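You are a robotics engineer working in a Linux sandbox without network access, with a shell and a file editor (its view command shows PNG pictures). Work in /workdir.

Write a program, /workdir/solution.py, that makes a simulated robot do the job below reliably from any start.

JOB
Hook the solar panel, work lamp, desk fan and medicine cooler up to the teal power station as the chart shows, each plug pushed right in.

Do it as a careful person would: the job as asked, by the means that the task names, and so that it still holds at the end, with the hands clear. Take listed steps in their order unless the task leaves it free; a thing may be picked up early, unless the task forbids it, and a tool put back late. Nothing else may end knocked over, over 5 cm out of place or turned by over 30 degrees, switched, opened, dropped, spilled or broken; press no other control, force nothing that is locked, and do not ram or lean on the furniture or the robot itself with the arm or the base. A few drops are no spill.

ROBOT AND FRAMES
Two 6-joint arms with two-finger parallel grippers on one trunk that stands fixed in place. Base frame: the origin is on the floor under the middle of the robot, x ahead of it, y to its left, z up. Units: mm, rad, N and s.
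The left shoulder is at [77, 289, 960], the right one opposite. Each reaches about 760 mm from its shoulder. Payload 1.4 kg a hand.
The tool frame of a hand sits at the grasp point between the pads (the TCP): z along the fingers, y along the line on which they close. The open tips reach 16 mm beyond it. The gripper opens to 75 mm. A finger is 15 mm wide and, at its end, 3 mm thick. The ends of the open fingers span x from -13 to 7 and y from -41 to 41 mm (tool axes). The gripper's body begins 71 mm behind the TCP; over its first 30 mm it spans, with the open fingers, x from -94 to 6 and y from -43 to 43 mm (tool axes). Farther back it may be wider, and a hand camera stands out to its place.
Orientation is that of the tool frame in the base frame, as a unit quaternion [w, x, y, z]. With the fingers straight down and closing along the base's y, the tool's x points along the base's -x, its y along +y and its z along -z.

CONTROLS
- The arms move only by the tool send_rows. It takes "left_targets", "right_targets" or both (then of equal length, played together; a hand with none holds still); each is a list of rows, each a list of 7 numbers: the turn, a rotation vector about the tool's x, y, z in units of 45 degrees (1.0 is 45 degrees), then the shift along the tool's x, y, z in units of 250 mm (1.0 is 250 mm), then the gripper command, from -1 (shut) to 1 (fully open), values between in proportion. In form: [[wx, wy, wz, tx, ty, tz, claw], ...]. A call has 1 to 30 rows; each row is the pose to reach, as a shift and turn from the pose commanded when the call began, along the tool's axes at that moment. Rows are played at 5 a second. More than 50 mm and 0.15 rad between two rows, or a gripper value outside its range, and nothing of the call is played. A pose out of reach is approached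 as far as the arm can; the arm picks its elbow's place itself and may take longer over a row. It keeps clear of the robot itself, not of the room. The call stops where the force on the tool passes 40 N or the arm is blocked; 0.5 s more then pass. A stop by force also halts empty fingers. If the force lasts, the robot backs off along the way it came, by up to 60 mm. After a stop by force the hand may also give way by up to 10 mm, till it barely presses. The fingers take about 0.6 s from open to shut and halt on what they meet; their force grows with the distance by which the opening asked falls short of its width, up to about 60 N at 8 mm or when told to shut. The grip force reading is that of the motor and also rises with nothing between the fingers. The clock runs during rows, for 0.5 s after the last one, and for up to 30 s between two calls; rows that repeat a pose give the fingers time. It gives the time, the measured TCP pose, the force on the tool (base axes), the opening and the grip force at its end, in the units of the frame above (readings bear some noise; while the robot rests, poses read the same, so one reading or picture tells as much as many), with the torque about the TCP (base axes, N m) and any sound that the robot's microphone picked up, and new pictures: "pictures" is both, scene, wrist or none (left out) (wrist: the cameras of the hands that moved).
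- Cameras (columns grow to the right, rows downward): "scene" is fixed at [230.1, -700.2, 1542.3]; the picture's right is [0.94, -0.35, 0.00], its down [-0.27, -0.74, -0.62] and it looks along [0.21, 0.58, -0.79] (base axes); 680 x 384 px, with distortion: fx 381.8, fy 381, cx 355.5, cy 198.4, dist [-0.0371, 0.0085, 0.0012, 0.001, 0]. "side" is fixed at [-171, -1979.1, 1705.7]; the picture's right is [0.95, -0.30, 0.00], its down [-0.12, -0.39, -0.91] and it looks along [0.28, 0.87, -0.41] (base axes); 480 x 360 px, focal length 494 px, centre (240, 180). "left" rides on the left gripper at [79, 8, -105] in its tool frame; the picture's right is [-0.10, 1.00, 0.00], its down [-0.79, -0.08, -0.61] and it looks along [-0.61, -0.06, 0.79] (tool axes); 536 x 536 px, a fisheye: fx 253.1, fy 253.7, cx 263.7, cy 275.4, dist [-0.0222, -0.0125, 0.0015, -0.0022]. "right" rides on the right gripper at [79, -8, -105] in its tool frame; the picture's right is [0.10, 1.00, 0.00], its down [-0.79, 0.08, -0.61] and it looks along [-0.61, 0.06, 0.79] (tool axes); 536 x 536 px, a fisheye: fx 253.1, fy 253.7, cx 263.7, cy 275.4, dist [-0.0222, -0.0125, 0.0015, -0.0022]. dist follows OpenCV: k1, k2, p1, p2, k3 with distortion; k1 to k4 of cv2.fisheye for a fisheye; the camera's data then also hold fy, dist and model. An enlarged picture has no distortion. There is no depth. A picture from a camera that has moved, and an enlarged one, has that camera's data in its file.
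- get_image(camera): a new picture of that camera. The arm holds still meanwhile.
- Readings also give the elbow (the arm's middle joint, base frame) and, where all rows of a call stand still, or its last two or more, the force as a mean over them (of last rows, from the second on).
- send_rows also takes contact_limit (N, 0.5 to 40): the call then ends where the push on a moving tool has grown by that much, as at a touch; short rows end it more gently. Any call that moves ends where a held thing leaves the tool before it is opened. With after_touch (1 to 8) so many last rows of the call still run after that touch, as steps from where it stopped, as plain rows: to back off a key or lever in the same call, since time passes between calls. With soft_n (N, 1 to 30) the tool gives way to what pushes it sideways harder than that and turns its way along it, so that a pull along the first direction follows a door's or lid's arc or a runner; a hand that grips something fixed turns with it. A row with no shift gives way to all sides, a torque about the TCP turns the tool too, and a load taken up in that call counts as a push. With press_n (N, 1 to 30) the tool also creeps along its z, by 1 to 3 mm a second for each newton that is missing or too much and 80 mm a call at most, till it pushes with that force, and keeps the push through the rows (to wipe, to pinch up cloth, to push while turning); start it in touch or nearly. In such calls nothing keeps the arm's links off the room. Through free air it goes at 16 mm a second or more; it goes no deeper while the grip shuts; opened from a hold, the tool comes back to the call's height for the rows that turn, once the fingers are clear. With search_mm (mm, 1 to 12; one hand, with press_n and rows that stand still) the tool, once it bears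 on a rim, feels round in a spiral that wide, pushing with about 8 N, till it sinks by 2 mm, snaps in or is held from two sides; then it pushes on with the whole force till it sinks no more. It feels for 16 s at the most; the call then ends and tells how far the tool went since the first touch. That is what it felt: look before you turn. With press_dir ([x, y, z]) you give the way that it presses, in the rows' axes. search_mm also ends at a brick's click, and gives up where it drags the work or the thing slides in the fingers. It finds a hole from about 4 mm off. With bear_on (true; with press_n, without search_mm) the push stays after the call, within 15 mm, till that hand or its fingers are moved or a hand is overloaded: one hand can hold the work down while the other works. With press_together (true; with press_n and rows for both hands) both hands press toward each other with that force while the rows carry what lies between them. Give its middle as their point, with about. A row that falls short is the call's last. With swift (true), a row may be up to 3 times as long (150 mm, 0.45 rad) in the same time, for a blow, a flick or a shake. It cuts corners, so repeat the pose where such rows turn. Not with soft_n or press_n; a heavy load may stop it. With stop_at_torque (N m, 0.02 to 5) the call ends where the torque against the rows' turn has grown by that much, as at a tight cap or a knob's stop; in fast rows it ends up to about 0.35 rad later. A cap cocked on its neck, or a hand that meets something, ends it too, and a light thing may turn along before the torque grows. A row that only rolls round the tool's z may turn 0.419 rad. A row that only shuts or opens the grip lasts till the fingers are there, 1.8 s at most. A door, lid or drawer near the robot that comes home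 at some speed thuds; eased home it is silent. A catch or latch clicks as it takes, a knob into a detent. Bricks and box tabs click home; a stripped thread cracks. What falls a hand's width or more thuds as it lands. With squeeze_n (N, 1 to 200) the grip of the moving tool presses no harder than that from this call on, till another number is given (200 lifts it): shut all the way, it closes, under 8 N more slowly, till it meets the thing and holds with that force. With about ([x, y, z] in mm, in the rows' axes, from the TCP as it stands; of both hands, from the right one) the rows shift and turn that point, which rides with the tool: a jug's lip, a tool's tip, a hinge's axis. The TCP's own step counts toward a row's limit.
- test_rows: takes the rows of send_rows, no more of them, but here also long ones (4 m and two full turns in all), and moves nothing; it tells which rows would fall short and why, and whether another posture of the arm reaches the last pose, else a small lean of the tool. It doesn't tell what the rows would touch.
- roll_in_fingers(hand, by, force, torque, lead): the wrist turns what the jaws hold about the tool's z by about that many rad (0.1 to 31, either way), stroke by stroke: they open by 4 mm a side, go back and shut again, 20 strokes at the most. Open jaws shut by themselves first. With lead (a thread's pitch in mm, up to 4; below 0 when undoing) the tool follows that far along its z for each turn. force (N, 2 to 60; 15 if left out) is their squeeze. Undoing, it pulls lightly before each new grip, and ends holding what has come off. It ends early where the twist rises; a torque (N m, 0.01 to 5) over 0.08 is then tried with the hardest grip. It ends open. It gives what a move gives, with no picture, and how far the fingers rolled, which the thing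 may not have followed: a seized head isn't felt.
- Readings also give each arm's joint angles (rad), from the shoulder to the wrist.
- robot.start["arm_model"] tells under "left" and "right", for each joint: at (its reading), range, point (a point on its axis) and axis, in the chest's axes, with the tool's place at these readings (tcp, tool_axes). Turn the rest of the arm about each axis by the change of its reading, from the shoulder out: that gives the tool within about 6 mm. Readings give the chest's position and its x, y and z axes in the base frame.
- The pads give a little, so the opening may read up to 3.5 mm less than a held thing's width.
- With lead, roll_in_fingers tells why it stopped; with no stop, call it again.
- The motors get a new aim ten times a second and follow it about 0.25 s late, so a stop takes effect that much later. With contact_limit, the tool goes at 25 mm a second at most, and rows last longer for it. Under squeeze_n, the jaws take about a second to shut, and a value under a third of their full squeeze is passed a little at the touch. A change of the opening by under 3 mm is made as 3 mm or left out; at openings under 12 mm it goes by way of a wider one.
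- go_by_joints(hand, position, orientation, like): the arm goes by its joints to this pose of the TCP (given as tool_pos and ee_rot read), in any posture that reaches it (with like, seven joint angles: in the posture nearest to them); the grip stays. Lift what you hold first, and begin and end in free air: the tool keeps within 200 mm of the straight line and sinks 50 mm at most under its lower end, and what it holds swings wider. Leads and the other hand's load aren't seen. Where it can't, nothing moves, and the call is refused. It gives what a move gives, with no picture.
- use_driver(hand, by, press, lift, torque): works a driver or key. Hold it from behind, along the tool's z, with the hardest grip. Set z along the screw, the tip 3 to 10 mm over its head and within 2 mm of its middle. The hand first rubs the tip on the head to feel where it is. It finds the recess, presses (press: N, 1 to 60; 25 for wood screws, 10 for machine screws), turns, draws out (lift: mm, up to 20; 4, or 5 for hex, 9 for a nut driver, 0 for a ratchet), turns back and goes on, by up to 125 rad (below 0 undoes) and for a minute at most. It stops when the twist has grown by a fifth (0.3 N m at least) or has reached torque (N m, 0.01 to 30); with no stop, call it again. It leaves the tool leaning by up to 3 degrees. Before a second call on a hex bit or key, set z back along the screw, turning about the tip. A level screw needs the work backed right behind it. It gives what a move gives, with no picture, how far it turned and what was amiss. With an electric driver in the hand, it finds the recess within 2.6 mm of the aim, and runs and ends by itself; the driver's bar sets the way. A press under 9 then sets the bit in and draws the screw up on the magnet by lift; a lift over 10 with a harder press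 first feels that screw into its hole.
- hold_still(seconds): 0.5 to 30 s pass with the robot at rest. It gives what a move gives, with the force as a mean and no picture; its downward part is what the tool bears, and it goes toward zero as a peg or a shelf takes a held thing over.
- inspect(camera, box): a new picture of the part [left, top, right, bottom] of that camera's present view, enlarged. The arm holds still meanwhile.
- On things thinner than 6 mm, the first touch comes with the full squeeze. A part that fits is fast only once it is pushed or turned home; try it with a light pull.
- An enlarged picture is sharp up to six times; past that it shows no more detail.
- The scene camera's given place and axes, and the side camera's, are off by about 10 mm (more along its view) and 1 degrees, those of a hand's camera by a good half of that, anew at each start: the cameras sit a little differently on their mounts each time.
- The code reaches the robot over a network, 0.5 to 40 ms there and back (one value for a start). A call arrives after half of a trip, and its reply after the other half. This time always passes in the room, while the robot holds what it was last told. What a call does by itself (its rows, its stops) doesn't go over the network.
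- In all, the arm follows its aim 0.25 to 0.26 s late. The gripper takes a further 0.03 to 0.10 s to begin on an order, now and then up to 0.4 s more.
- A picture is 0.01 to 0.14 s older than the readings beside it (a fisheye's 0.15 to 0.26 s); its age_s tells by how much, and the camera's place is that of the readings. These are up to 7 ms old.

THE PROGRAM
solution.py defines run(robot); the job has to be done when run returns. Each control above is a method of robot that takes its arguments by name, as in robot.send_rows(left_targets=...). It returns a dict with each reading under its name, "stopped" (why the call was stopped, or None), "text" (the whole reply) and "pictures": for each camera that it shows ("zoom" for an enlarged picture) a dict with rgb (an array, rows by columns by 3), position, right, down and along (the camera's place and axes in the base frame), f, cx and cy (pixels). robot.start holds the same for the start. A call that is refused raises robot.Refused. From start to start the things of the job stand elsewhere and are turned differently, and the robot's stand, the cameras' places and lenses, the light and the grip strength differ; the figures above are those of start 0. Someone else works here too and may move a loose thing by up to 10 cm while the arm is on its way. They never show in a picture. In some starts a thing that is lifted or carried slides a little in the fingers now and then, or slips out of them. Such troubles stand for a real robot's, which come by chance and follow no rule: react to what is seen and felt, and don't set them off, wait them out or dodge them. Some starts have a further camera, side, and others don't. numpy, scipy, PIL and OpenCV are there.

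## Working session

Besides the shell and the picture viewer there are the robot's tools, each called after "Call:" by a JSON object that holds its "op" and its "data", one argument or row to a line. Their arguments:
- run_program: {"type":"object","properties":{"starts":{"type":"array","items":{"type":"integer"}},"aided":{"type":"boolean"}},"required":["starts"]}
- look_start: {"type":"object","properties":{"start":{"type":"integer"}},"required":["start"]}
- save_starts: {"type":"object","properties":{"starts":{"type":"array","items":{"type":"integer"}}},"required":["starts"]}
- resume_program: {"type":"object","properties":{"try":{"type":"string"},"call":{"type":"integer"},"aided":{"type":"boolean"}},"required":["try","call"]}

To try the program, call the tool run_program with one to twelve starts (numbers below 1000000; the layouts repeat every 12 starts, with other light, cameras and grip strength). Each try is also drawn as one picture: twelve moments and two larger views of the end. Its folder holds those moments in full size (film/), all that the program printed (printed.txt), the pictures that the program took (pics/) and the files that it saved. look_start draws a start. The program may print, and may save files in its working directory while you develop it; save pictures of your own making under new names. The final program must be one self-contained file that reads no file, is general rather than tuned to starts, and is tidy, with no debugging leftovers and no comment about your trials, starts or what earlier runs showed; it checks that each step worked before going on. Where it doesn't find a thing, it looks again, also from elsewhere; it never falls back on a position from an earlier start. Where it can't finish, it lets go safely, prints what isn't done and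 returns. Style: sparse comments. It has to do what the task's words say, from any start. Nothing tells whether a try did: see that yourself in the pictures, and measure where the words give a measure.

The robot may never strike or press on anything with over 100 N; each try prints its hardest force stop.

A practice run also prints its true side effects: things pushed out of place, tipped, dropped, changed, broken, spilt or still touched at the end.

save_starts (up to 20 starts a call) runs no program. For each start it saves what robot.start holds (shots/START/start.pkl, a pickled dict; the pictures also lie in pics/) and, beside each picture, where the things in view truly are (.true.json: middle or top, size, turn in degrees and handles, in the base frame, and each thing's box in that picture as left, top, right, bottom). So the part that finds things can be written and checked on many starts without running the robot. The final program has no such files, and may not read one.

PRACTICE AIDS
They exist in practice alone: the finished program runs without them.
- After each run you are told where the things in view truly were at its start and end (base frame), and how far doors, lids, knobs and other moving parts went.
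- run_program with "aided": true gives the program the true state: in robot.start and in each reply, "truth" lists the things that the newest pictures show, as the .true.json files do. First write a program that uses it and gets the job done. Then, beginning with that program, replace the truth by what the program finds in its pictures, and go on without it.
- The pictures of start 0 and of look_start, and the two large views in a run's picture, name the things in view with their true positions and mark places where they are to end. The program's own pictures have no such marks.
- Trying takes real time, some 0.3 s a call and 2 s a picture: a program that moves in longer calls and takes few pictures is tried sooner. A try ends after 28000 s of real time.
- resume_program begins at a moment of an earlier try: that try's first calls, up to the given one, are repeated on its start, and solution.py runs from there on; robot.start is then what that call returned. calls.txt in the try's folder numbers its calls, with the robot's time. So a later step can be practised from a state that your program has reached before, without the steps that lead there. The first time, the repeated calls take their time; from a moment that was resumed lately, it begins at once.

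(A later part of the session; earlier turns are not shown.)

View /workdir/v/a.png

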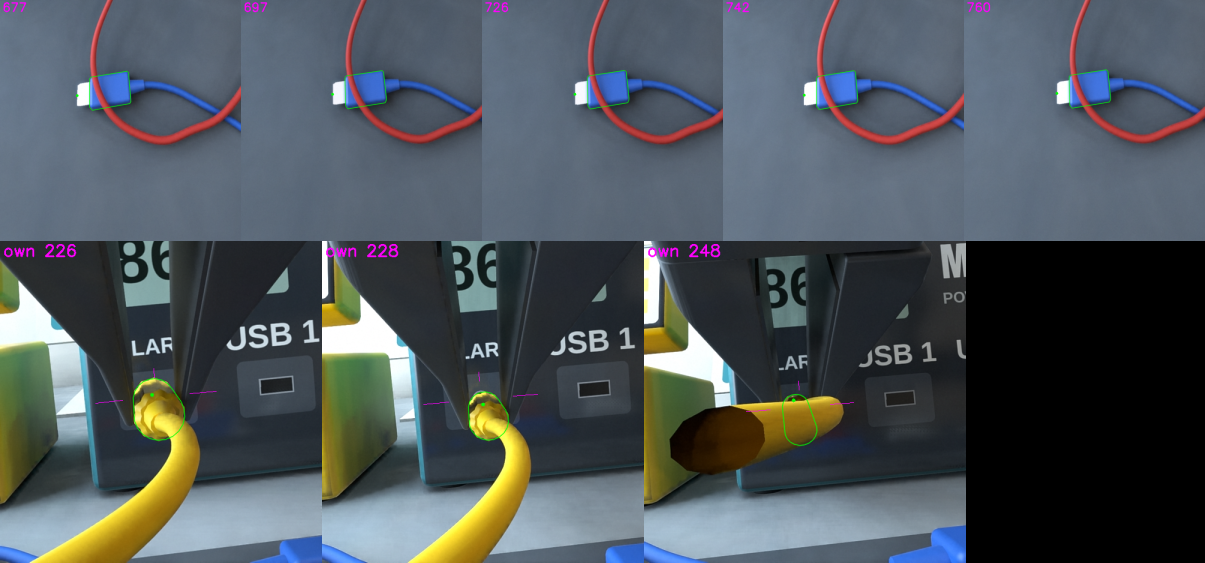

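```bash
cd /workdir && wc -l src/*.py && cat src/f_job.py
```

```text
  187 src/a_geo.py
  277 src/b_arm.py
  205 src/c_calib.py
  173 src/d_plugs.py
  192 src/e_sockets.py
  606 src/f_job.py
 1640 total
# ---------------------------------------------------------------- the job

TILT = 48 * DEG  # the hand's body clears a device's front, and its camera the mat
PARTED = 32.0
PADS_GIVE = 1.05
CARRY_Z = MAT_Z + 70
HIGH_Z = MAT_Z + 160
SPAN = 398.0  # between a lead's plugs when one begins to drag the other
PUSHES = [6, 9, 12, 15, 17, 19, 21, 23, 25, 27, 29]
PECKS = [(0, 0.3), (0, 1.2), (1.0, -0.6), (-1.0, -0.6)]
ROCKING = np.array([(0, 0), (2.5, 0), (2.5, 0), (0.5, 1.2), (0.5, -1.2), (-1.5, 0), (0, 0), (0, 0)])  # nose down, left


def grasp_of(kind, tilt=TILT, flip=0, roll=0.0, lift=0.7):
    """The hand's pose in the frame of a lying plug, its fingertips lift over the mat."""
    height = 5.5 * np.sin(tilt) + 15.7 * np.cos(tilt) + lift + 17 * abs(roll) - KINDS[kind][1] / 2
    middle = level([-BODY / 2, 0, 0], flip * np.pi) @ frame(axes=turn([roll, 0, 0]))
    return middle @ tool_at((-11 * np.sin(tilt), 0, height), 0, tilt)


def opening_for(plug):
    return 20 if plug.kind == "cord" else KINDS[plug.kind][0] + 10 if plug.crowded else PARTED


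def trail(tail, first, last, span=SPAN):
    """Where a lead's tail comes to lie when it is drawn along from first to last."""
    for head in np.linspace(first, last, 15):
        tail = head + unit(tail - head) * min(norm(tail - head), span)
    return tail


class Job:
    def __init__(self, robot):
        self.arms = [Arm(robot, side) for side in ("left", "right")]
        self.devices = {name: Device(name) for name in DEVICES}
        self.station = self.devices["power station"]
        self.sockets = [Socket(label, self.devices[name], *rest) for label, name, *rest in CHART]
        self.area = self.top = self.open_ground = None
        self.tilt = TILT

    def lead(self, colour):
        """A lead's sockets: the device's, then the station's."""
        return [socket for socket in self.sockets if socket.colour == colour]

    # ------------------------------------------------------------ moving

    def distance(self, points):
        return np.min([device.distance(points) for device in self.devices.values() if device.pose is not None]
                      + [np.full(points.shape[:-1], 200)], 0)

    def clearance(self, arm, pose):
        """From the hand at this pose, and from its wrist, to the nearest device."""
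        wrist = arm.chain(arm.solve(frame(-arm.shift) @ pose))[1][3:5] + arm.shift
        distances = self.distance(np.vstack([wrist, carry(pose, hand_points(PARTED))]))
        return min(distances[:2].min() - WRIST_RADIUS, distances[2:].min())

    def can(self, arm, pose):
        return arm.room(pose) > 0.08 and all(arm.room(lifted) > 0.03 and self.clearance(arm, lifted) > 5
                                             for lifted in (pose, frame([0, 0, 55]) @ pose))

    def travel(self, arm, goal, height, **options):
        """Go to goal by way of this height, drawing back from the devices as far as it takes."""
        for other in self.arms:
            if other is not arm and norm(other.pose[:3, 3] - parking(other)[:3, 3]) > 120:
                self.travel_alone(other, parking(other), HIGH_Z)
        self.travel_alone(arm, goal, height, **options)

    def travel_alone(self, arm, goal, height, **options):
        ends = [arm.pose, goal]
        margin = min(15, *(self.clearance(arm, pose) - 1 for pose in ends))
        room = min(0.15, *(arm.room(pose) - 0.02 for pose in ends))
        for back in (0, 20, 40, 70, 100):
            route = [frame([-back, 0, max(height - pose[2, 3], 0)]) @ pose for pose in ends] + [goal]
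            poses = [pose for a, b in zip(ends[:1] + route, route) for pose in between(a, b, 20)]
            if all(self.clearance(arm, pose) > margin and arm.room(pose) > room for pose in poses):
                break
        arm.go(*route, **options)

    def nearer_arm(self, y):
        return self.arms[0] if y > 0 else self.arms[1]

    # ------------------------------------------------------------ looking

    def prepare(self):
        self.arms[1].go(parking(self.arms[1]))
        shots = tour(self.arms[0]) + tour(self.arms[1])
        [keep('tour', v, side=a.side) for a, v in shots]  #dev
        calibrate(self.arms, shots)
        top = TopView([view for _, view in shots if view.pose[2, 2] < -0.7])
        places = [plug.middle[:2] for colour in TINTS for plug in top.plugs(colour)[:2]
                  if plug.score > (0.92 if colour == "white" else 0.85)]
        if len(places) < 3:
            raise Trouble("the leads were not found")
        places = [place for place in places if abs(place[0] - np.median(places, 0)[0]) < 120]
        self.area = np.array([np.min(places, 0), np.max(places, 0)])
        log('area', self.area.ravel(), len(places))
        for arm in self.arms:
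            arm.opening = PARTED

    def find_devices(self, wanted):
        """Look along the row for these devices' sockets; a second time from other places."""
        spots = []
        for x, shift in ((self.area[0, 0] + 50, 0), (self.area[0, 0] + 10, 75)):
            posts = np.linspace(self.area[1, 1] - 100, self.area[0, 1] + 100, 5)
            if len(wanted) == 1 and wanted[0].pose is not None:
                posts = wanted[0].pose[1, 3] + np.array([50, -50])
            for y in posts + shift:
                arm = self.nearer_arm(y)
                self.travel(arm, tool_at((x, y, MAT_Z + 128), 0, 38 * DEG), MAT_Z + 128, settle=2)
                view = arm.zoom(np.array([x + 160, y - shift / 2, SOCKET_Z]), 330)
                keep('front', view)
                spots += spot_sockets(view)
            missing = []
            for device in wanted:
                own = [spot for spot in spots if device is self.station or self.station.pose is None
                       or self.station.distance(spot[2]) > 25]
                if not device.place_by(own):
                    missing.append(device.name)
            if not missing:
                return
        raise Trouble("not found: " + ", ".join(missing))

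    def look_from_above(self, x, y, z):
        arm = self.nearer_arm(y)
        pose = tool_at((x + 60, y, z), 0, 10 * DEG)
        while self.clearance(arm, pose) < 30 or arm.room(pose) < 0.25 < pose[0, 3] - x:
            pose[0, 3] -= 10
        self.travel(arm, pose, HIGH_Z, settle=2)
        return arm

    def survey(self, elsewhere):
        posts = np.linspace(self.area[1, 1] - 60, self.area[0, 1] + 60, 5 if elsewhere else 4)
        x = self.area[:, 0].mean() - (60 if elsewhere else 25)
        views = [self.look_from_above(x, y, MAT_Z + 200).look() for y in posts]
        self.top = TopView(views)
        [keep('top', v) for v in views]  #dev
        fronts = sorted(tuple(carry(device.pose, [0, y, 0])[1::-1]) for device in self.devices.values()
                        for y in device.boxes[0][2:4])
        x, y, _ = self.top.grid.transpose(2, 0, 1)
        self.open_ground = (x < np.interp(y, *np.transpose(fronts)) - 4) & (x > self.area[0, 0] - 80)
        self.open_ground &= (y > self.area[0, 1] - 110) & (y < self.area[1, 1] + 110)

    def examine(self, plug):
        """The plug as a close look shows it, for each kind that it may be of."""
        view = self.look_from_above(*plug.middle[:2], HIGH_Z).zoom(plug.middle, 110)
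        near = TopView([view], plug.middle[:2] + [[-60], [60]])
        rough = (near.plugs(plug.colour, norm(near.grid - plug.middle, axis=2) < 20) or [plug])[0]
        foreign = (near.others(plug.colour) > 0.6) & (norm(near.grid - carry(rough.pose, [5, 0, 0]), axis=2) > 11)
        fits = {}
        for kind in {socket.kind for socket in self.lead(plug.colour) if not socket.filled}:
            guess = Plug(plug.colour, kind, lying(kind, rough.middle, heading_of(rough.pose)))
            fits[kind] = guess.fitted(view, [4.5, 2, 2, 0.3, 0.3])
            fits[kind].neighbours = near.grid[foreign]
        best = max(fits.values(), key=lambda fit: fit.score)  #dev
        keep('plug', view, colour=plug.colour, kind=best.kind, pose=best.pose)
        log('examine', plug.colour, plug.middle[:2], plug.score, '->', best.middle, round(heading_of(best.pose) / DEG), rough.score, [(f.kind, round(f.score, 2)) for f in fits.values()], 'crowded' * int(best.crowded), 'covered' * int(best.covered))
        return fits

    def loose_plugs(self, colour):
        """What the survey shows of a lead's loose plugs, best first."""
        seated = [carry(socket.pose, [-10, 0, -30]) for socket in self.lead(colour) if socket.filled]
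        return [plug for plug in self.top.plugs(colour, self.open_ground)
                if all(norm(plug.middle - place) > 30 for place in seated)]

    def find_plugs(self, colour):
        """A lead's loose plugs, the one toward its device first, and how many are missing."""
        found, kinds = [], [socket.kind for socket in self.lead(colour) if not socket.filled]
        for rough in self.loose_plugs(colour):
            fits = self.examine(rough)
            plug = max(fits.values(), key=lambda fit: fit.score)
            known = self.anchors(colour) + [other[plug.kind].middle[:2] for other in found]
            if plug.score > 0.55 and all(norm(plug.middle[:2] - place) > 25 for place in known):
                found.append(fits)
            if len(found) == len(kinds):
                break
        choices = [[fits[kind] for fits, kind in zip(found, order)] for order in permutations(kinds)]
        plugs = max(choices, key=lambda plugs: sum(plug.score for plug in plugs))
        return sorted(plugs, key=lambda plug: -self.across(colour, plug.middle)), len(kinds) - len(plugs)

    def measure(self, arm, socket):
        for _ in range(2):
            views = []
            for y in (90 * arm.sign, 0):
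                self.travel(arm, socket.pose @ tool_at((-75, y, 60), 0, 40 * DEG), MAT_Z + 90, settle=2)
                views.insert(0, arm.zoom(socket.pose[:3, 3], 130))
                keep('face', views[0], label=socket.label, pose=socket.pose)
            if socket.measure(views):
                return
            self.find_devices([socket.device])
        raise Trouble(f"the socket {socket.label} was not found")

    def looks_empty(self, arm, socket):
        view = arm.zoom(socket.pose[:3, 3], 130)
        keep('check', view, S=socket.pose)
        return socket.ray_in(view, 5) is not None

    # ------------------------------------------------------------ planning

    def pushers(self, socket):
        """The arms that can push a plug into this socket, the better one first."""
        rooms = {arm: arm.room(socket.pose @ grasp_of(socket.kind), socket.device.slanted(25)) for arm in self.arms}
        least = np.clip(max(rooms.values()), 0, 0.3)
        return [arm for arm in sorted(rooms, key=rooms.get, reverse=True) if rooms[arm] >= least]

    def across(self, colour, place):
        """How far a place lies from the station's middle toward this lead's device."""
        middle = self.station.pose[1, 3]
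        return (place[1] - middle) * np.sign(self.lead(colour)[0].pose[1, 3] - middle)

    def lane(self, socket, points):
        """Whether these points will lie under the cord from this socket."""
        x, y, _ = np.moveaxis(carry(inv(socket.pose), points), -1, 0)
        toward = np.sign(self.lead(socket.colour)[0].pose[1, 3] - self.station.pose[1, 3])
        return (np.abs(y - toward * (x / 25) ** 2) < 24) & (x > -190)

    def space(self, colour, keep_free=None):
        """A map of how good a place is for a plug: far from other leads, the devices and the table's edge."""
        taken = self.top.others(colour) > 0.6
        if keep_free:
            taken |= self.lane(keep_free, self.top.grid)
        distance = ndimage.distance_transform_edt(~taken & self.open_ground)
        return np.float32(np.minimum(distance, 40) - 0.3 * np.maximum(self.area[0, 0] + 40 - self.top.grid[..., 0], 0))

    def anchors(self, colour):
        return [carry(socket.pose, [-BODY / 2, 0, 0])[:2] for socket in self.lead(colour) if socket.filled]

    def holds(self, plug):
        """The arms and grasps that can take a lying plug, those whose fingers meet no other lead first."""
        def hindrance(grasp):
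            points = carry(grasp, hand_points(opening_for(plug)))
            return plug.hindered(points[points[:, 2] < 25], 5) // 3

        lift = 3.0 if plug.crowded else 0.0 if plug.kind == "cord" else 1.0
        grasps = [grasp_of(plug.kind, tilt * DEG, flip, roll * DEG, lift)
                  for roll in (0, 12, -12) for tilt in (0, 20, 40) for flip in (0, 1)]
        grasps[:6] = sorted(grasps[:6], key=hindrance)
        return [(arm, grasp) for grasp in grasps for arm in self.arms if self.can(arm, plug.pose @ grasp)]

    def plan_move(self, plug, socket, tail, keep_free=None):
        """An arm, a grasp and a free spot to lay the plug on so that it can be taken to its socket from there."""
        holds, space, anchors = self.holds(plug), self.space(plug.colour, keep_free), self.anchors(plug.colour)
        here, options = plug.middle[:2], []
        others = [other.middle[:2] for colour in TINTS if colour != plug.colour
                  for other in self.loose_plugs(colour)[:2] if other.score > 0.7]
        (x0, y0), (x1, y1) = self.area + [[0, -25], [0, 25]]
        for spot in np.mgrid[x0:x1:12, y0:y1:61j].reshape(2, -1).T:
            backward = max((here - spot) @ plug.pose[:2, 0], 0)
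            merit = self.top.at(space, spot) - (0.1 if keep_free else 0.02) * norm(spot - here) - 0.1 * backward
            end = anchors[0] if anchors else here if tail is None else trail(tail.middle[:2], here, spot)
            if anchors and norm(spot - end) > SPAN - 50 or norm(spot - here) < 40 * plug.crowded:
                continue
            if tail is not None:
                short = min(self.across(plug.colour, end) + 35, self.across(plug.colour, spot) + 35, 0)
                merit += self.top.at(space, end) + 0.6 * short
            cord = np.linspace(spot, here - 80 * plug.pose[:2, 0], 30)
            merit -= sum(1.5 * max(35 - norm(cord - other, axis=1).min(), 0) for other in others)
            pulled = min(norm(spot - here) / 150, 1) * unit(spot - end) + 0.3 * plug.pose[:2, 0]
            for heading in np.arange(-120, 121, 15) * DEG:
                options.append((merit - 8 * wrap(heading - bearing(pulled)) ** 2, spot, heading))
        pushers = self.pushers(socket)
        for merit, spot, heading in sorted(options, key=lambda option: -option[0]) if holds else []:
            picks = [lying(plug.kind, spot, heading + swing * DEG) @ grasp_of(plug.kind) for swing in (-18, 18)]
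            if keep_free or any(all(self.can(arm, pick) for pick in picks) for arm in pushers):
                pose = lying(plug.kind, spot, heading)
                for arm, grasp in holds:
                    swing = heading_of(pose @ grasp) - heading_of(plug.pose @ grasp)
< truncated lines 275-349 >
...[2, 3] < CARRY_Z:
            arm.go(frame(-18 * hand[:3, 2]) @ hand, frame([0, 0, 45] - 22 * hand[:3, 2]) @ hand, step=12)

    def sight(self, arm, socket, reach):
        """See how the plug sits in the fingers and where the socket is, in one picture."""
        view = arm.zoom(carry(socket.pose, [-20, 0, 4]), 110)
        hand = arm.pose
        plug = Plug(socket.colour, socket.kind, hand @ arm.held).fitted(view, [0.8, 0.4, 0.4, 3, 5], hand)
        keep('own', view, colour=plug.colour, kind=plug.kind, pose=plug.pose, hand=hand, held=arm.held, S=socket.pose)
        log('sight', plug.score, gap_between(frame(), inv(plug.pose) @ hand @ arm.held) / [1, 1, 1, DEG, DEG, DEG])
        if plug.score < 0.55:
            raise Trouble(f"the {plug.colour} plug has slid in the fingers")
        arm.held = inv(hand) @ plug.pose
        if socket.follow(view, plug, reach) < 0.5:
            raise Trouble(f"the socket {socket.label} is not where it was")
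        self.choose_tilt(arm, socket)

    def seat_pose(self, arm, socket, place, rock=(0, 0)):
        """The hand's pose with the plug's tip at this place in the socket's frame."""
        hand = tool_at((0, 0, 0), rock[1] * DEG, self.tilt - rock[0] * DEG)
        return socket.pose @ frame(place - carry(hand @ arm.held, [KINDS[socket.kind][2], 0, 0])) @ hand

    def choose_tilt(self, arm, socket):
        """A plug jams with its nose up, so hold it a little nose down if the device leaves the hand room."""
        level_tilt = TILT - np.arcsin((tool_at((0, 0, 0), 0, TILT) @ arm.held)[2, 0])
        if abs(level_tilt - TILT) < 16 * DEG:
            for self.tilt in level_tilt + np.array([-1.2, -0.4, 0.4, 1.2]) * DEG:
                if self.clearance(arm, self.seat_pose(arm, socket, (KINDS[socket.kind][2], 0, 0))) > 0.5:
                    return
        raise Trouble(f"the {socket.colour} plug has turned in the fingers")

    def tip_place(self, arm, socket):
        return carry(inv(socket.pose) @ arm.pose @ arm.held, [KINDS[socket.kind][2], 0, 0])

    def approach(self, arm, socket, place, learn=0.0):
        """Bring the plug's tip along the socket's axis to this place. Returns by how much it missed sideways."""
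        arm.land(self.seat_pose(arm, socket, place), -20 * socket.pose[:3, 0], learn=learn)
        log('rehearsal' if learn else 'approach', self.tip_place(arm, socket))
        return (self.tip_place(arm, socket) - place)[1:]

    def bear(self, arm, socket, push, rocking=((0, 0),)):
        tip = self.tip_place(arm, socket)
        goals = [self.seat_pose(arm, socket, tip, rock) for rock in rocking]
        return arm.press(goals, carry(socket.pose, tip), socket.pose[:3, :3] @ socket.device.slanted(push))

    def push_home(self, arm, socket, most, sway=1.0):
        """Push harder step by step, and rock a plug that sticks. Returns how far it went in."""
        tips = []
        for push, rock in [(push, rock) for push in PUSHES if push <= most for rock in (False, True)]:
            if rock and (len(tips) < 2 or push < 15 and tips[-1][0] > tips[-2][0] + 0.55):
                continue
            stop = self.bear(arm, socket, push, sway * ROCKING if rock else ROCKING[:1])
            tips.append(self.tip_place(arm, socket))
            log('rock' if rock else 'push', push, tips[-1], arm.force, arm.heard)
            gain = tips[-1] - tips[0]
            missed = not socket.filled and gain[0] < 1 and (push >= 15 or norm(gain[1:]) > 4)
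            sagging = push >= 15 and (socket.filled or gain[0] > 2) and tips[-1][2] < tips[-3][2] - 2
            if arm.snapped or stop or missed or sagging or norm(gain) > KINDS[socket.kind][2]:
                break
        for less in (push / 2, 0):
            self.bear(arm, socket, less)
        return gain[0]

    def comes_away(self, arm, socket):
        """Try the plug with a light pull; a hard one would drag the device along."""
        tip = self.tip_place(arm, socket)
        arm.press([self.seat_pose(arm, socket, tip - [back, 0, 0]) for back in (4, 8, 12, 12)], tip, np.zeros(3))
        log('drawn', self.tip_place(arm, socket) - tip)
        return self.tip_place(arm, socket)[0] < tip[0] - 4

    def regrip(self, arm, socket, droop):
        """A plug that is part way in stays there, its rear drooping. Take it anew, deeper in the fingers."""
        x, y, _ = self.tip_place(arm, socket)
        plug = socket.pose @ frame([x, y, 0], turn([0, -droop, 0])) @ frame([-KINDS[socket.kind][2], 0, 0])
        grasp = frame([-1.5, 0, 0]) @ grasp_of(socket.kind, lift=-6)
        arm.held = None
        arm.grip(KINDS[socket.kind][0] + 10)
        for _ in range(2):
            arm.land(plug @ grasp, (-10, 0, 10), 6, 0.6)
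            log('reland', gap_between(arm.pose, plug @ grasp)[:3])
            if norm(gap_between(plug @ grasp, arm.pose)[:3]) < 1.5:
                break
        arm.held, self.tilt = inv(grasp), TILT - DEG
        arm.grip(0)
        view = arm.zoom(carry(socket.pose, [-20, 0, 4]), 110)  #dev
        seen = Plug(socket.colour, socket.kind, arm.pose @ arm.held).fitted(view, [0.8, 0.4, 0.4, 3, 5], arm.pose)  #dev
        keep('own', view, colour=seen.colour, kind=seen.kind, pose=seen.pose, hand=arm.pose, held=arm.held, S=socket.pose)
        log('regrip', np.array((x, y)), self.tip_place(arm, socket), arm.gap, 'droop', droop / DEG, 'seen', np.arcsin(seen.pose[2, 0]) / DEG, seen.score)

    def insert(self, arm, socket):
        self.tilt, most = TILT, 19 if socket.kind == "round" else 25
        self.travel(arm, self.seat_pose(arm, socket, (-45, 0, 8)), CARRY_Z, step=16, settle=2)
        for peck in PECKS:
            self.sight(arm, socket, 7)
            for learn in (1.0, 0.6, 0.6):
                if norm(self.approach(arm, socket, (-4 - 6 * learn, *peck), learn)) < 1.5:
                    break
            self.sight(arm, socket, 3)
            self.approach(arm, socket, (-6, *peck), 0.5)
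            arm.heard, miss = "", np.zeros(2)
            for _ in range(3):
                miss = self.approach(arm, socket, (2, *(peck - miss / 2))) - miss / 2
                if norm(miss) < 1.4:
                    break
            log('landed', peck, self.tip_place(arm, socket), gap_between(arm.pose, self.seat_pose(arm, socket, (0, 0, 0)))[3:] / DEG, 'tilt', self.tilt / DEG, 'clear', self.clearance(arm, self.seat_pose(arm, socket, (KINDS[socket.kind][2], 0, 0))))
            gain, depth = self.push_home(arm, socket, most), self.tip_place(arm, socket)[0]
            if arm.snapped or gain > 2.5:
                break
            if not self.comes_away(arm, socket):
                socket.filled = True
                self.push_home(arm, socket, most)
                break
            socket.pose = socket.pose @ frame([np.clip(depth - 2.5, 0, 3), 0, 0])
            arm.go(self.seat_pose(arm, socket, (-25, 0, 0)), step=5, settle=2)
        else:
            raise Trouble(f"the {socket.colour} plug did not go into {socket.label}")
        socket.filled = True
        try:
            for droop, most, sway in ((5, 23, 1), (5, 29, 1.5), (8, 29, 2), (2, 29, 2), (5, 29, 2.5)):
                if not arm.snapped:
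                    self.regrip(arm, socket, droop * DEG)
                    self.push_home(arm, socket, most, sway)
        finally:
            self.let_go(arm)
            socket.filled = not self.looks_empty(arm, socket)
            socket.done = socket.filled and arm.snapped

    def free_hands(self):
        """Lay what a hand holds down flat, away from the devices, and lift the hand clear."""
        for arm in self.arms:
            if arm.held is not None:
                hand = arm.pose
                plug = hand @ arm.held
                flat = level([*plug[:2, 3], MAT_Z + 7], heading_of(plug)) @ inv(arm.held)
                goal = flat if flat[2, 2] < hand[2, 2] else frame([0, 0, MAT_Z + 17 - hand[2, 3]]) @ hand
                goal[2, 3] = max(goal[2, 3], MAT_Z + 16)
                while self.clearance(arm, goal) < 60 and goal[0, 3] > self.area[0, 0]:
                    goal[0, 3] -= 5
                with suppress(Trouble):
                    arm.go(frame([0, 0, max(hand[2, 3] - goal[2, 3], 0)]) @ goal, goal, step=8, settle=1)
            if arm.opening < PARTED or arm.pose[2, 3] < CARRY_Z:
                with suppress(Trouble):
                    self.let_go(arm)

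    # ------------------------------------------------------------ the steps

    def shift(self, plug, tail=None, keep_free=None):
        socket = next(socket for socket in self.lead(plug.colour) if socket.kind == plug.kind and not socket.filled)
        log('MOVE', plug.colour, plug.kind, 'in the way' * bool(keep_free))
        arm, grasp, pose = self.plan_move(plug, socket, tail, keep_free)
        if self.pick(arm, plug, grasp):
            self.lay(arm, pose @ grasp)
        else:
            self.tip_over(arm, pose)

    def tug(self, plug):
        """Draw a plug into the open by its cord."""
        cord = self.top.cord_from(plug.colour, carry(plug.pose, [-BODY - 12, 0, 0]), heading_of(plug.pose) + np.pi)
        arm = self.take_cord(plug.colour, cord)
        hand, space, end, options = arm.pose, self.space(plug.colour), plug.middle[:2], []
        here = carry(hand, [0, 0, 13])[:2]
        for way in ways_of(bearing(here - end) + np.arange(-75, 76, 15) * DEG):
            for step in np.outer((50, 75, 100, 125), way):
                taut = any(norm(here + step - anchor) + norm(here - end) > SPAN for anchor in self.anchors(plug.colour))
                rest = trail(end, here, here + step, norm(here - end))
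                if not taut and norm(rest - end) > 35 and self.can(arm, frame([*step, 0]) @ hand):
                    options.append((self.top.at(space, rest) - 0.1 * norm(step), *step))
        log('TUG', here, max(options, default=None))
        if options:
            _, x, y = max(options)
            arm.go(*(frame(step) @ hand for step in ((0, 0, 8), (x, y, 8), (x, y, 2))), step=8)
        self.let_go(arm)

    def haul(self, colour):
        """Lift an end that hangs over the table's edge back on to the mat. Tells whether there was one."""
        places = self.top.grid[self.open_ground & (self.top.maps[colour] > 0.8)]
        cords = (self.top.cord_from(colour, place, 0) for place in places[places[:, 0] < self.area[0, 0] - 15][::5])
        cord = next((cord for cord in cords if cord[-1][0] > cord[0][0] + 70), None)
        if cord is None:
            return False
        arm = self.take_cord(colour, cord[4:])
        hand = arm.pose
        reach = (self.anchors(colour) or [hand[:2, 3] + [230, 0]])[0] - [20, 0] - hand[:2, 3]
        arc = [[*reach * (1 - np.cos(rise)), norm(reach) * np.sin(rise)] for rise in np.arange(5, 66, 15) * DEG]
        down = [[0.55 * reach[0], reach[1] + arm.sign * y, z] for y, z in ((30, 110), (130, 10))]
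        poses = [frame(step) @ hand for step in arc + down]
        log('HAUL', hand[:3, 3], reach, [(round(arm.room(pose), 2), round(self.clearance(arm, pose))) for pose in poses])
        arm.go(*(pose for pose in poses if arm.room(pose) > 0.03 and self.clearance(arm, pose) > 5), step=10)
        self.let_go(arm)
        return True

    def in_the_way(self, socket):
        """Another lead's plug that the cord from this socket of the station would come to lie on."""
        for colour in {other.colour for other in self.sockets if not other.filled} - {socket.colour}:
            for rough in self.loose_plugs(colour)[:2]:
                if socket.device is self.station and self.lane(socket, rough.middle):
                    plug = max(self.examine(rough).values(), key=lambda fit: fit.score)
                    if plug.score > 0.6:
                        return plug
        return None

    def advance(self, socket, history):
        """Do the next thing that this socket needs, and tell what that was."""
        self.survey(elsewhere=(history.count("failed") + history.count("snagged")) % 2)
        plug = self.in_the_way(socket) if len(history) < 2 else None
        if plug and not plug.covered:
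            self.shift(plug, keep_free=socket)
            return "cleared"
        plugs, missing = self.find_plugs(socket.colour)
        if missing and (history or not plugs) and history.count("hauled") < 2 and self.haul(socket.colour):
            return "hauled"
        if missing and (len(history) < 2 or all(plug.kind != socket.kind for plug in plugs)):
            raise Trouble(f"a {socket.colour} plug was not found")
        far = len(plugs) == 2 and self.across(socket.colour, plugs[1].middle) < -90 and history.count("brought") < 2
        if not far:
            plugs.sort(key=lambda plug: plug.kind != socket.kind)
        on_brink = len(plugs) == 2 and plugs[1].middle[0] < self.area[0, 0] - 15 and history.count("brought") < 3
        if on_brink and not far:
            plugs.reverse()
        plug, grasp = plugs[0], grasp_of(socket.kind)
        if plug.covered and history[-1:] != ["failed"] and history.count("tugged") < 3 or history[-2:] == ["snagged"] * 2:
            self.tug(plug)
            return "tugged"
        if far or on_brink:
            self.shift(*plugs)
            return "brought"
        arms = [arm for arm in self.pushers(socket) if self.can(arm, plug.pose @ grasp)]
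        awkward = history[-2:] == ["failed"] * 2 or history[-1:] == ["on its side"]
        if not arms or awkward or plug.crowded and history[-1:] != ["moved"]:
            self.shift(*plugs)
            return "moved"
        log('INSERT', socket.label, arms[0].side)
        self.measure(arms[0], socket)
        if not self.pick(arms[0], plug, grasp, flatten=True):
            self.let_go(arms[0])
            return "on its side"
        self.insert(arms[0], socket)
        return "pushed"

    def connect(self, socket):
        history = []
        while not socket.filled and len(history) < 12:
            checkpoint(socket.label, self)
            try:
                history.append(self.advance(socket, history))
            except Trouble as trouble:
                log('TROUBLE', trouble)
                history.append("snagged" if isinstance(trouble, Snag) else "failed")
                self.free_hands()
                self.troubles = getattr(self, 'troubles', 0) + 1  #dev
                assert self.troubles < 7  #dev

    def recheck(self):
        for socket in sorted(self.sockets, key=lambda socket: socket.pose[1, 3]):
            if socket.done:
                arm = self.nearer_arm(socket.pose[1, 3])
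                self.travel(arm, socket.pose @ tool_at((-80, 0, 70), 0, 40 * DEG), MAT_Z + 100, settle=2)
                socket.filled = socket.done = not self.looks_empty(arm, socket)

    def work(self):
        for _ in range(2):
            for socket in self.sockets:
                self.connect(socket)
            self.recheck()
            if all(socket.done for socket in self.sockets):
                return
```

```bash
cd /workdir && cat build.py e4.py && cat ed.py && cat sm.py
```

```text
import sys, glob, re
src = '\n'.join(open(f).read().rstrip('\n') + '\n\n' for f in sorted(glob.glob('/workdir/src/*.py'))).rstrip('\n') + '\n'
if sys.argv[1] == 'final':
    src = ''.join(l for l in src.splitlines(True) if not re.match(r'\s*(log|keep|checkpoint)\(', l) and not l.rstrip().endswith('#dev'))
else:
    src += '\n' + open('/workdir/dev.py').read() + f'\nARGS={sys.argv[2:]!r}\n' + open(sys.argv[1]).read()
compile(src, 'solution.py', 'exec')
open('/workdir/solution.py', 'w').write(src)
def run(robot):
    robot=Spy(robot);t=time.time()
    try:
        if ARGS:
            Arm.squeeze=200;job=None
            for run_,call in zip(ARGS[::2],ARGS[1::2]):
                j=restore(run_,int(call),robot)
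                if abs(max(a.reply['time_s'] for a in j.arms)-robot.start['time_s'])<3: job=j;n=int(call)
            job.troubles=0;_T[1]=n
            for d in job.devices.values(): d.stands=DEVICES[d.name][1]
        else:
            keep('start',start=robot.start)
            job=Job(robot);job.prepare();checkpoint('prepared',job)
        if job.station.pose is None: job.find_devices(list(job.devices.values()))
        job.work() if ARGS[-1:]!=["one"] else job.connect(next(s for s in job.sockets if not s.filled))
        for a in job.arms: job.travel_alone(a,parking(a),HIGH_Z)
        print('left:',[s.label for s in job.sockets if not s.done])
    except Exception: log(traceback.format_exc());print('CRASH')
    log('END real',time.time()-t)
def edit(name,*pairs):
    import glob
    p=glob.glob(f'/workdir/src/{name}_*.py')[0] if len(name)==1 else '/workdir/'+name;s=open(p).read()
    for pr in pairs:
        if len(pr)==3:
            a=s.index(pr[0]);b=s.index(pr[1],a) if pr[1] else len(s);s=s[:a]+pr[2]+s[b:]
        else:
            assert pr[0] in s,pr[0]
            s=s.replace(*pr)
    open(p,'w').write(s)
# compact summary of runs
import re,sys,glob
for pat in sys.argv[1:]:
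  for d in sorted(glob.glob(f'/workdir/runs/{pat}*' if '_' not in pat else f'/workdir/runs/{pat}'),key=lambda d:int(d.split('start')[1])):
    out=[];cp='';rock=0;last=''
    for l in open(d+'/log.txt'):
        m=re.match(r'\[(\d+) (\d+)s\] (\S+) ?(.*)',l)
        if not m: continue
        c,t,k,r=m.groups()
        if k=='CHECKPOINT': cp=c
        elif k=='MOVE': out.append(f"{cp}:mv-{r[0]}"+('!' if 'way' in r else ''))
        elif k=='INSERT': out.append(f"{cp}:"+r.replace(' left','/L').replace(' right','/R').replace(' ',''))
        elif k=='landed': out[-1]+='.';rock=0
        elif k in('push','rock'):
            rock+=k=='rock'
            if 'snap' in r: out[-1]+=r.split()[0]+(f'r{rock}' if rock>4 else '')
        elif k in('TUG','HAUL','TIP'): out.append(f'{cp}:{k}')
        elif k=='regrip': out[-1]+='^';rock=0
        elif k=='TROUBLE': out.append(f"<<{c} {r[4:90]}>>")
        elif k=='REPLY': out.append(f"({c} {r[11:75]})")
        elif k=='Traceback': out.append('CRASH '+('' if 'Assert' in r else r[-150:]))
        elif k=='END': out.append(f"END {t}s {float(r.split()[1])/60:.0f}min")
    print(d.split('/')[-1],' '.join(out)[:1300])
```

```bash
cd /workdir && sed -n 274,351p src/f_job.py
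```

```text
    def straddle(self, arm, plug, goal):
        """Bring the open fingers down on both sides of a plug or cord."""
        arm.opening = opening_for(plug)
        self.travel(arm, frame([0, 0, 45]) @ goal, MAT_Z + 100)
        for learn in (0.9, 0.6, 0.6):
            arm.land(frame([0, 0, 18]) @ goal, (0, 0, 20), 6, learn)
            if norm(arm.pose[:3, 3] - goal[:3, 3] - [0, 0, 18]) < 2.5:
                break
        arm.land(goal, (0, 0, 20), 6)
        log('down', plug.pose[:3, :3].T @ (arm.pose - goal)[:3, 3], gap_between(arm.pose, goal)[3:] / DEG)
        if arm.pose[2, 3] > goal[2, 3] + 5:
            raise Snag(f"something is in the way beside the {plug.colour} lead")

    def pick(self, arm, plug, grasp, flatten=False):
        """Grip a lying plug. Tells whether it lay flat, not on its side."""
        goal, (width, height, _) = plug.pose @ grasp, KINDS[plug.kind]
        self.straddle(arm, plug, frame([0, 0, 3 * flatten]) @ goal)
        if flatten:  # the cord may hold one end up: fingers that slide down its sides press the plug flat
            arm.grip(0, 4)
            arm.press([frame(np.r_[arm.pose[:2, 3], goal[2, 3]], goal[:3, :3])] * 2, plug.middle, (0, 0, -8))
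            log('flat', carry(inv(plug.pose), arm.pose[:3, 3]) - grasp[:3, 3], gap_between(arm.pose, goal)[3:] / DEG, arm.force, arm.gap)
        arm.grip(0)
        log('grip', arm.gap, gap_between(arm.pose, goal)[:3])
        flat = abs(arm.gap + PADS_GIVE - width) < (1.3 if width == height else 1.0)
        if not flat and abs(arm.gap + PADS_GIVE - height) > 1:
            raise Snag(f"the fingers did not close on the {plug.colour} plug alone")
        hand = arm.pose
        x, _, z = carry(inv(hand), plug.pose[:3, 3])
        ahead = unit(hand[:3, :3].T @ plug.pose[:3, 0] * [1, 0, 1])
        left = np.array([0, np.sign(grasp[1, 1]), 0])
        arm.held = frame([x, 0, z], np.c_[ahead, left, np.cross(ahead, left)])
        return flat

    def take_cord(self, colour, cord):
        """Grip a cord at the first of these points that lies free. Returns the arm."""
        space = np.float32(ndimage.distance_transform_edt(self.top.others(colour) < 0.6))
        for before, spot, after in zip(cord, cord[2:], cord[4:]):
            piece = Plug(colour, "cord", lying("cord", spot, bearing(after - before)))
            for arm, grasp in self.holds(piece) if self.top.at(space, spot) > 18 else []:
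                self.straddle(arm, piece, piece.pose @ grasp)
                arm.grip(0, 15)
                log('cord', spot, arm.side, arm.gap)
                if not 1.5 < arm.gap < 7:
                    raise Trouble(f"the fingers did not close on the {colour} cord")
                return arm
        raise Trouble(f"the {colour} cord lies out of reach")

    def tip_over(self, arm, pose):
        """Put a plug that lay on its side down near this pose, leaning so far that it comes to lie flat."""
        for swing in (0, 30, -30, 60, -60):
            for roll in (55, -55):
                goal = pose @ level([0, 0, 12], swing * DEG) @ frame(axes=turn([roll * DEG, 0, 0])) @ inv(arm.held)
                goal[2, 3] += max(MAT_Z + 5 - carry(goal, hand_points(PARTED))[:, 2].min(), 0)
                if self.can(arm, goal):
                    log('TIP OVER', swing, roll, goal[:3, 3])
                    return self.lay(arm, goal)
        raise Snag("a plug lies on its side")

    def lay(self, arm, goal):
        self.travel(arm, frame([0, 0, 25]) @ goal, CARRY_Z, step=16)
        arm.land(frame([0, 0, 1]) @ goal, (0, 0, 20), 6)
        self.let_go(arm)

    def let_go(self, arm):
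        arm.held = None
        arm.grip(PARTED)
        hand = arm.pose
        if hand[2, 3] < CARRY_Z:
            arm.go(frame(-18 * hand[:3, 2]) @ hand, frame([0, 0, 45] - 22 * hand[:3, 2]) @ hand, step=12)

    def sight(self, arm, socket, reach):
        """See how the plug sits in the fingers and where the socket is, in one picture."""
        view = arm.zoom(carry(socket.pose, [-20, 0, 4]), 110)
        hand = arm.pose
        plug = Plug(socket.colour, socket.kind, hand @ arm.held).fitted(view, [0.8, 0.4, 0.4, 3, 5], hand)
        keep('own', view, colour=plug.colour, kind=plug.kind, pose=plug.pose, hand=hand, held=arm.held, S=socket.pose)
        log('sight', plug.score, gap_between(frame(), inv(plug.pose) @ hand @ arm.held) / [1, 1, 1, DEG, DEG, DEG])
        if plug.score < 0.55:
```

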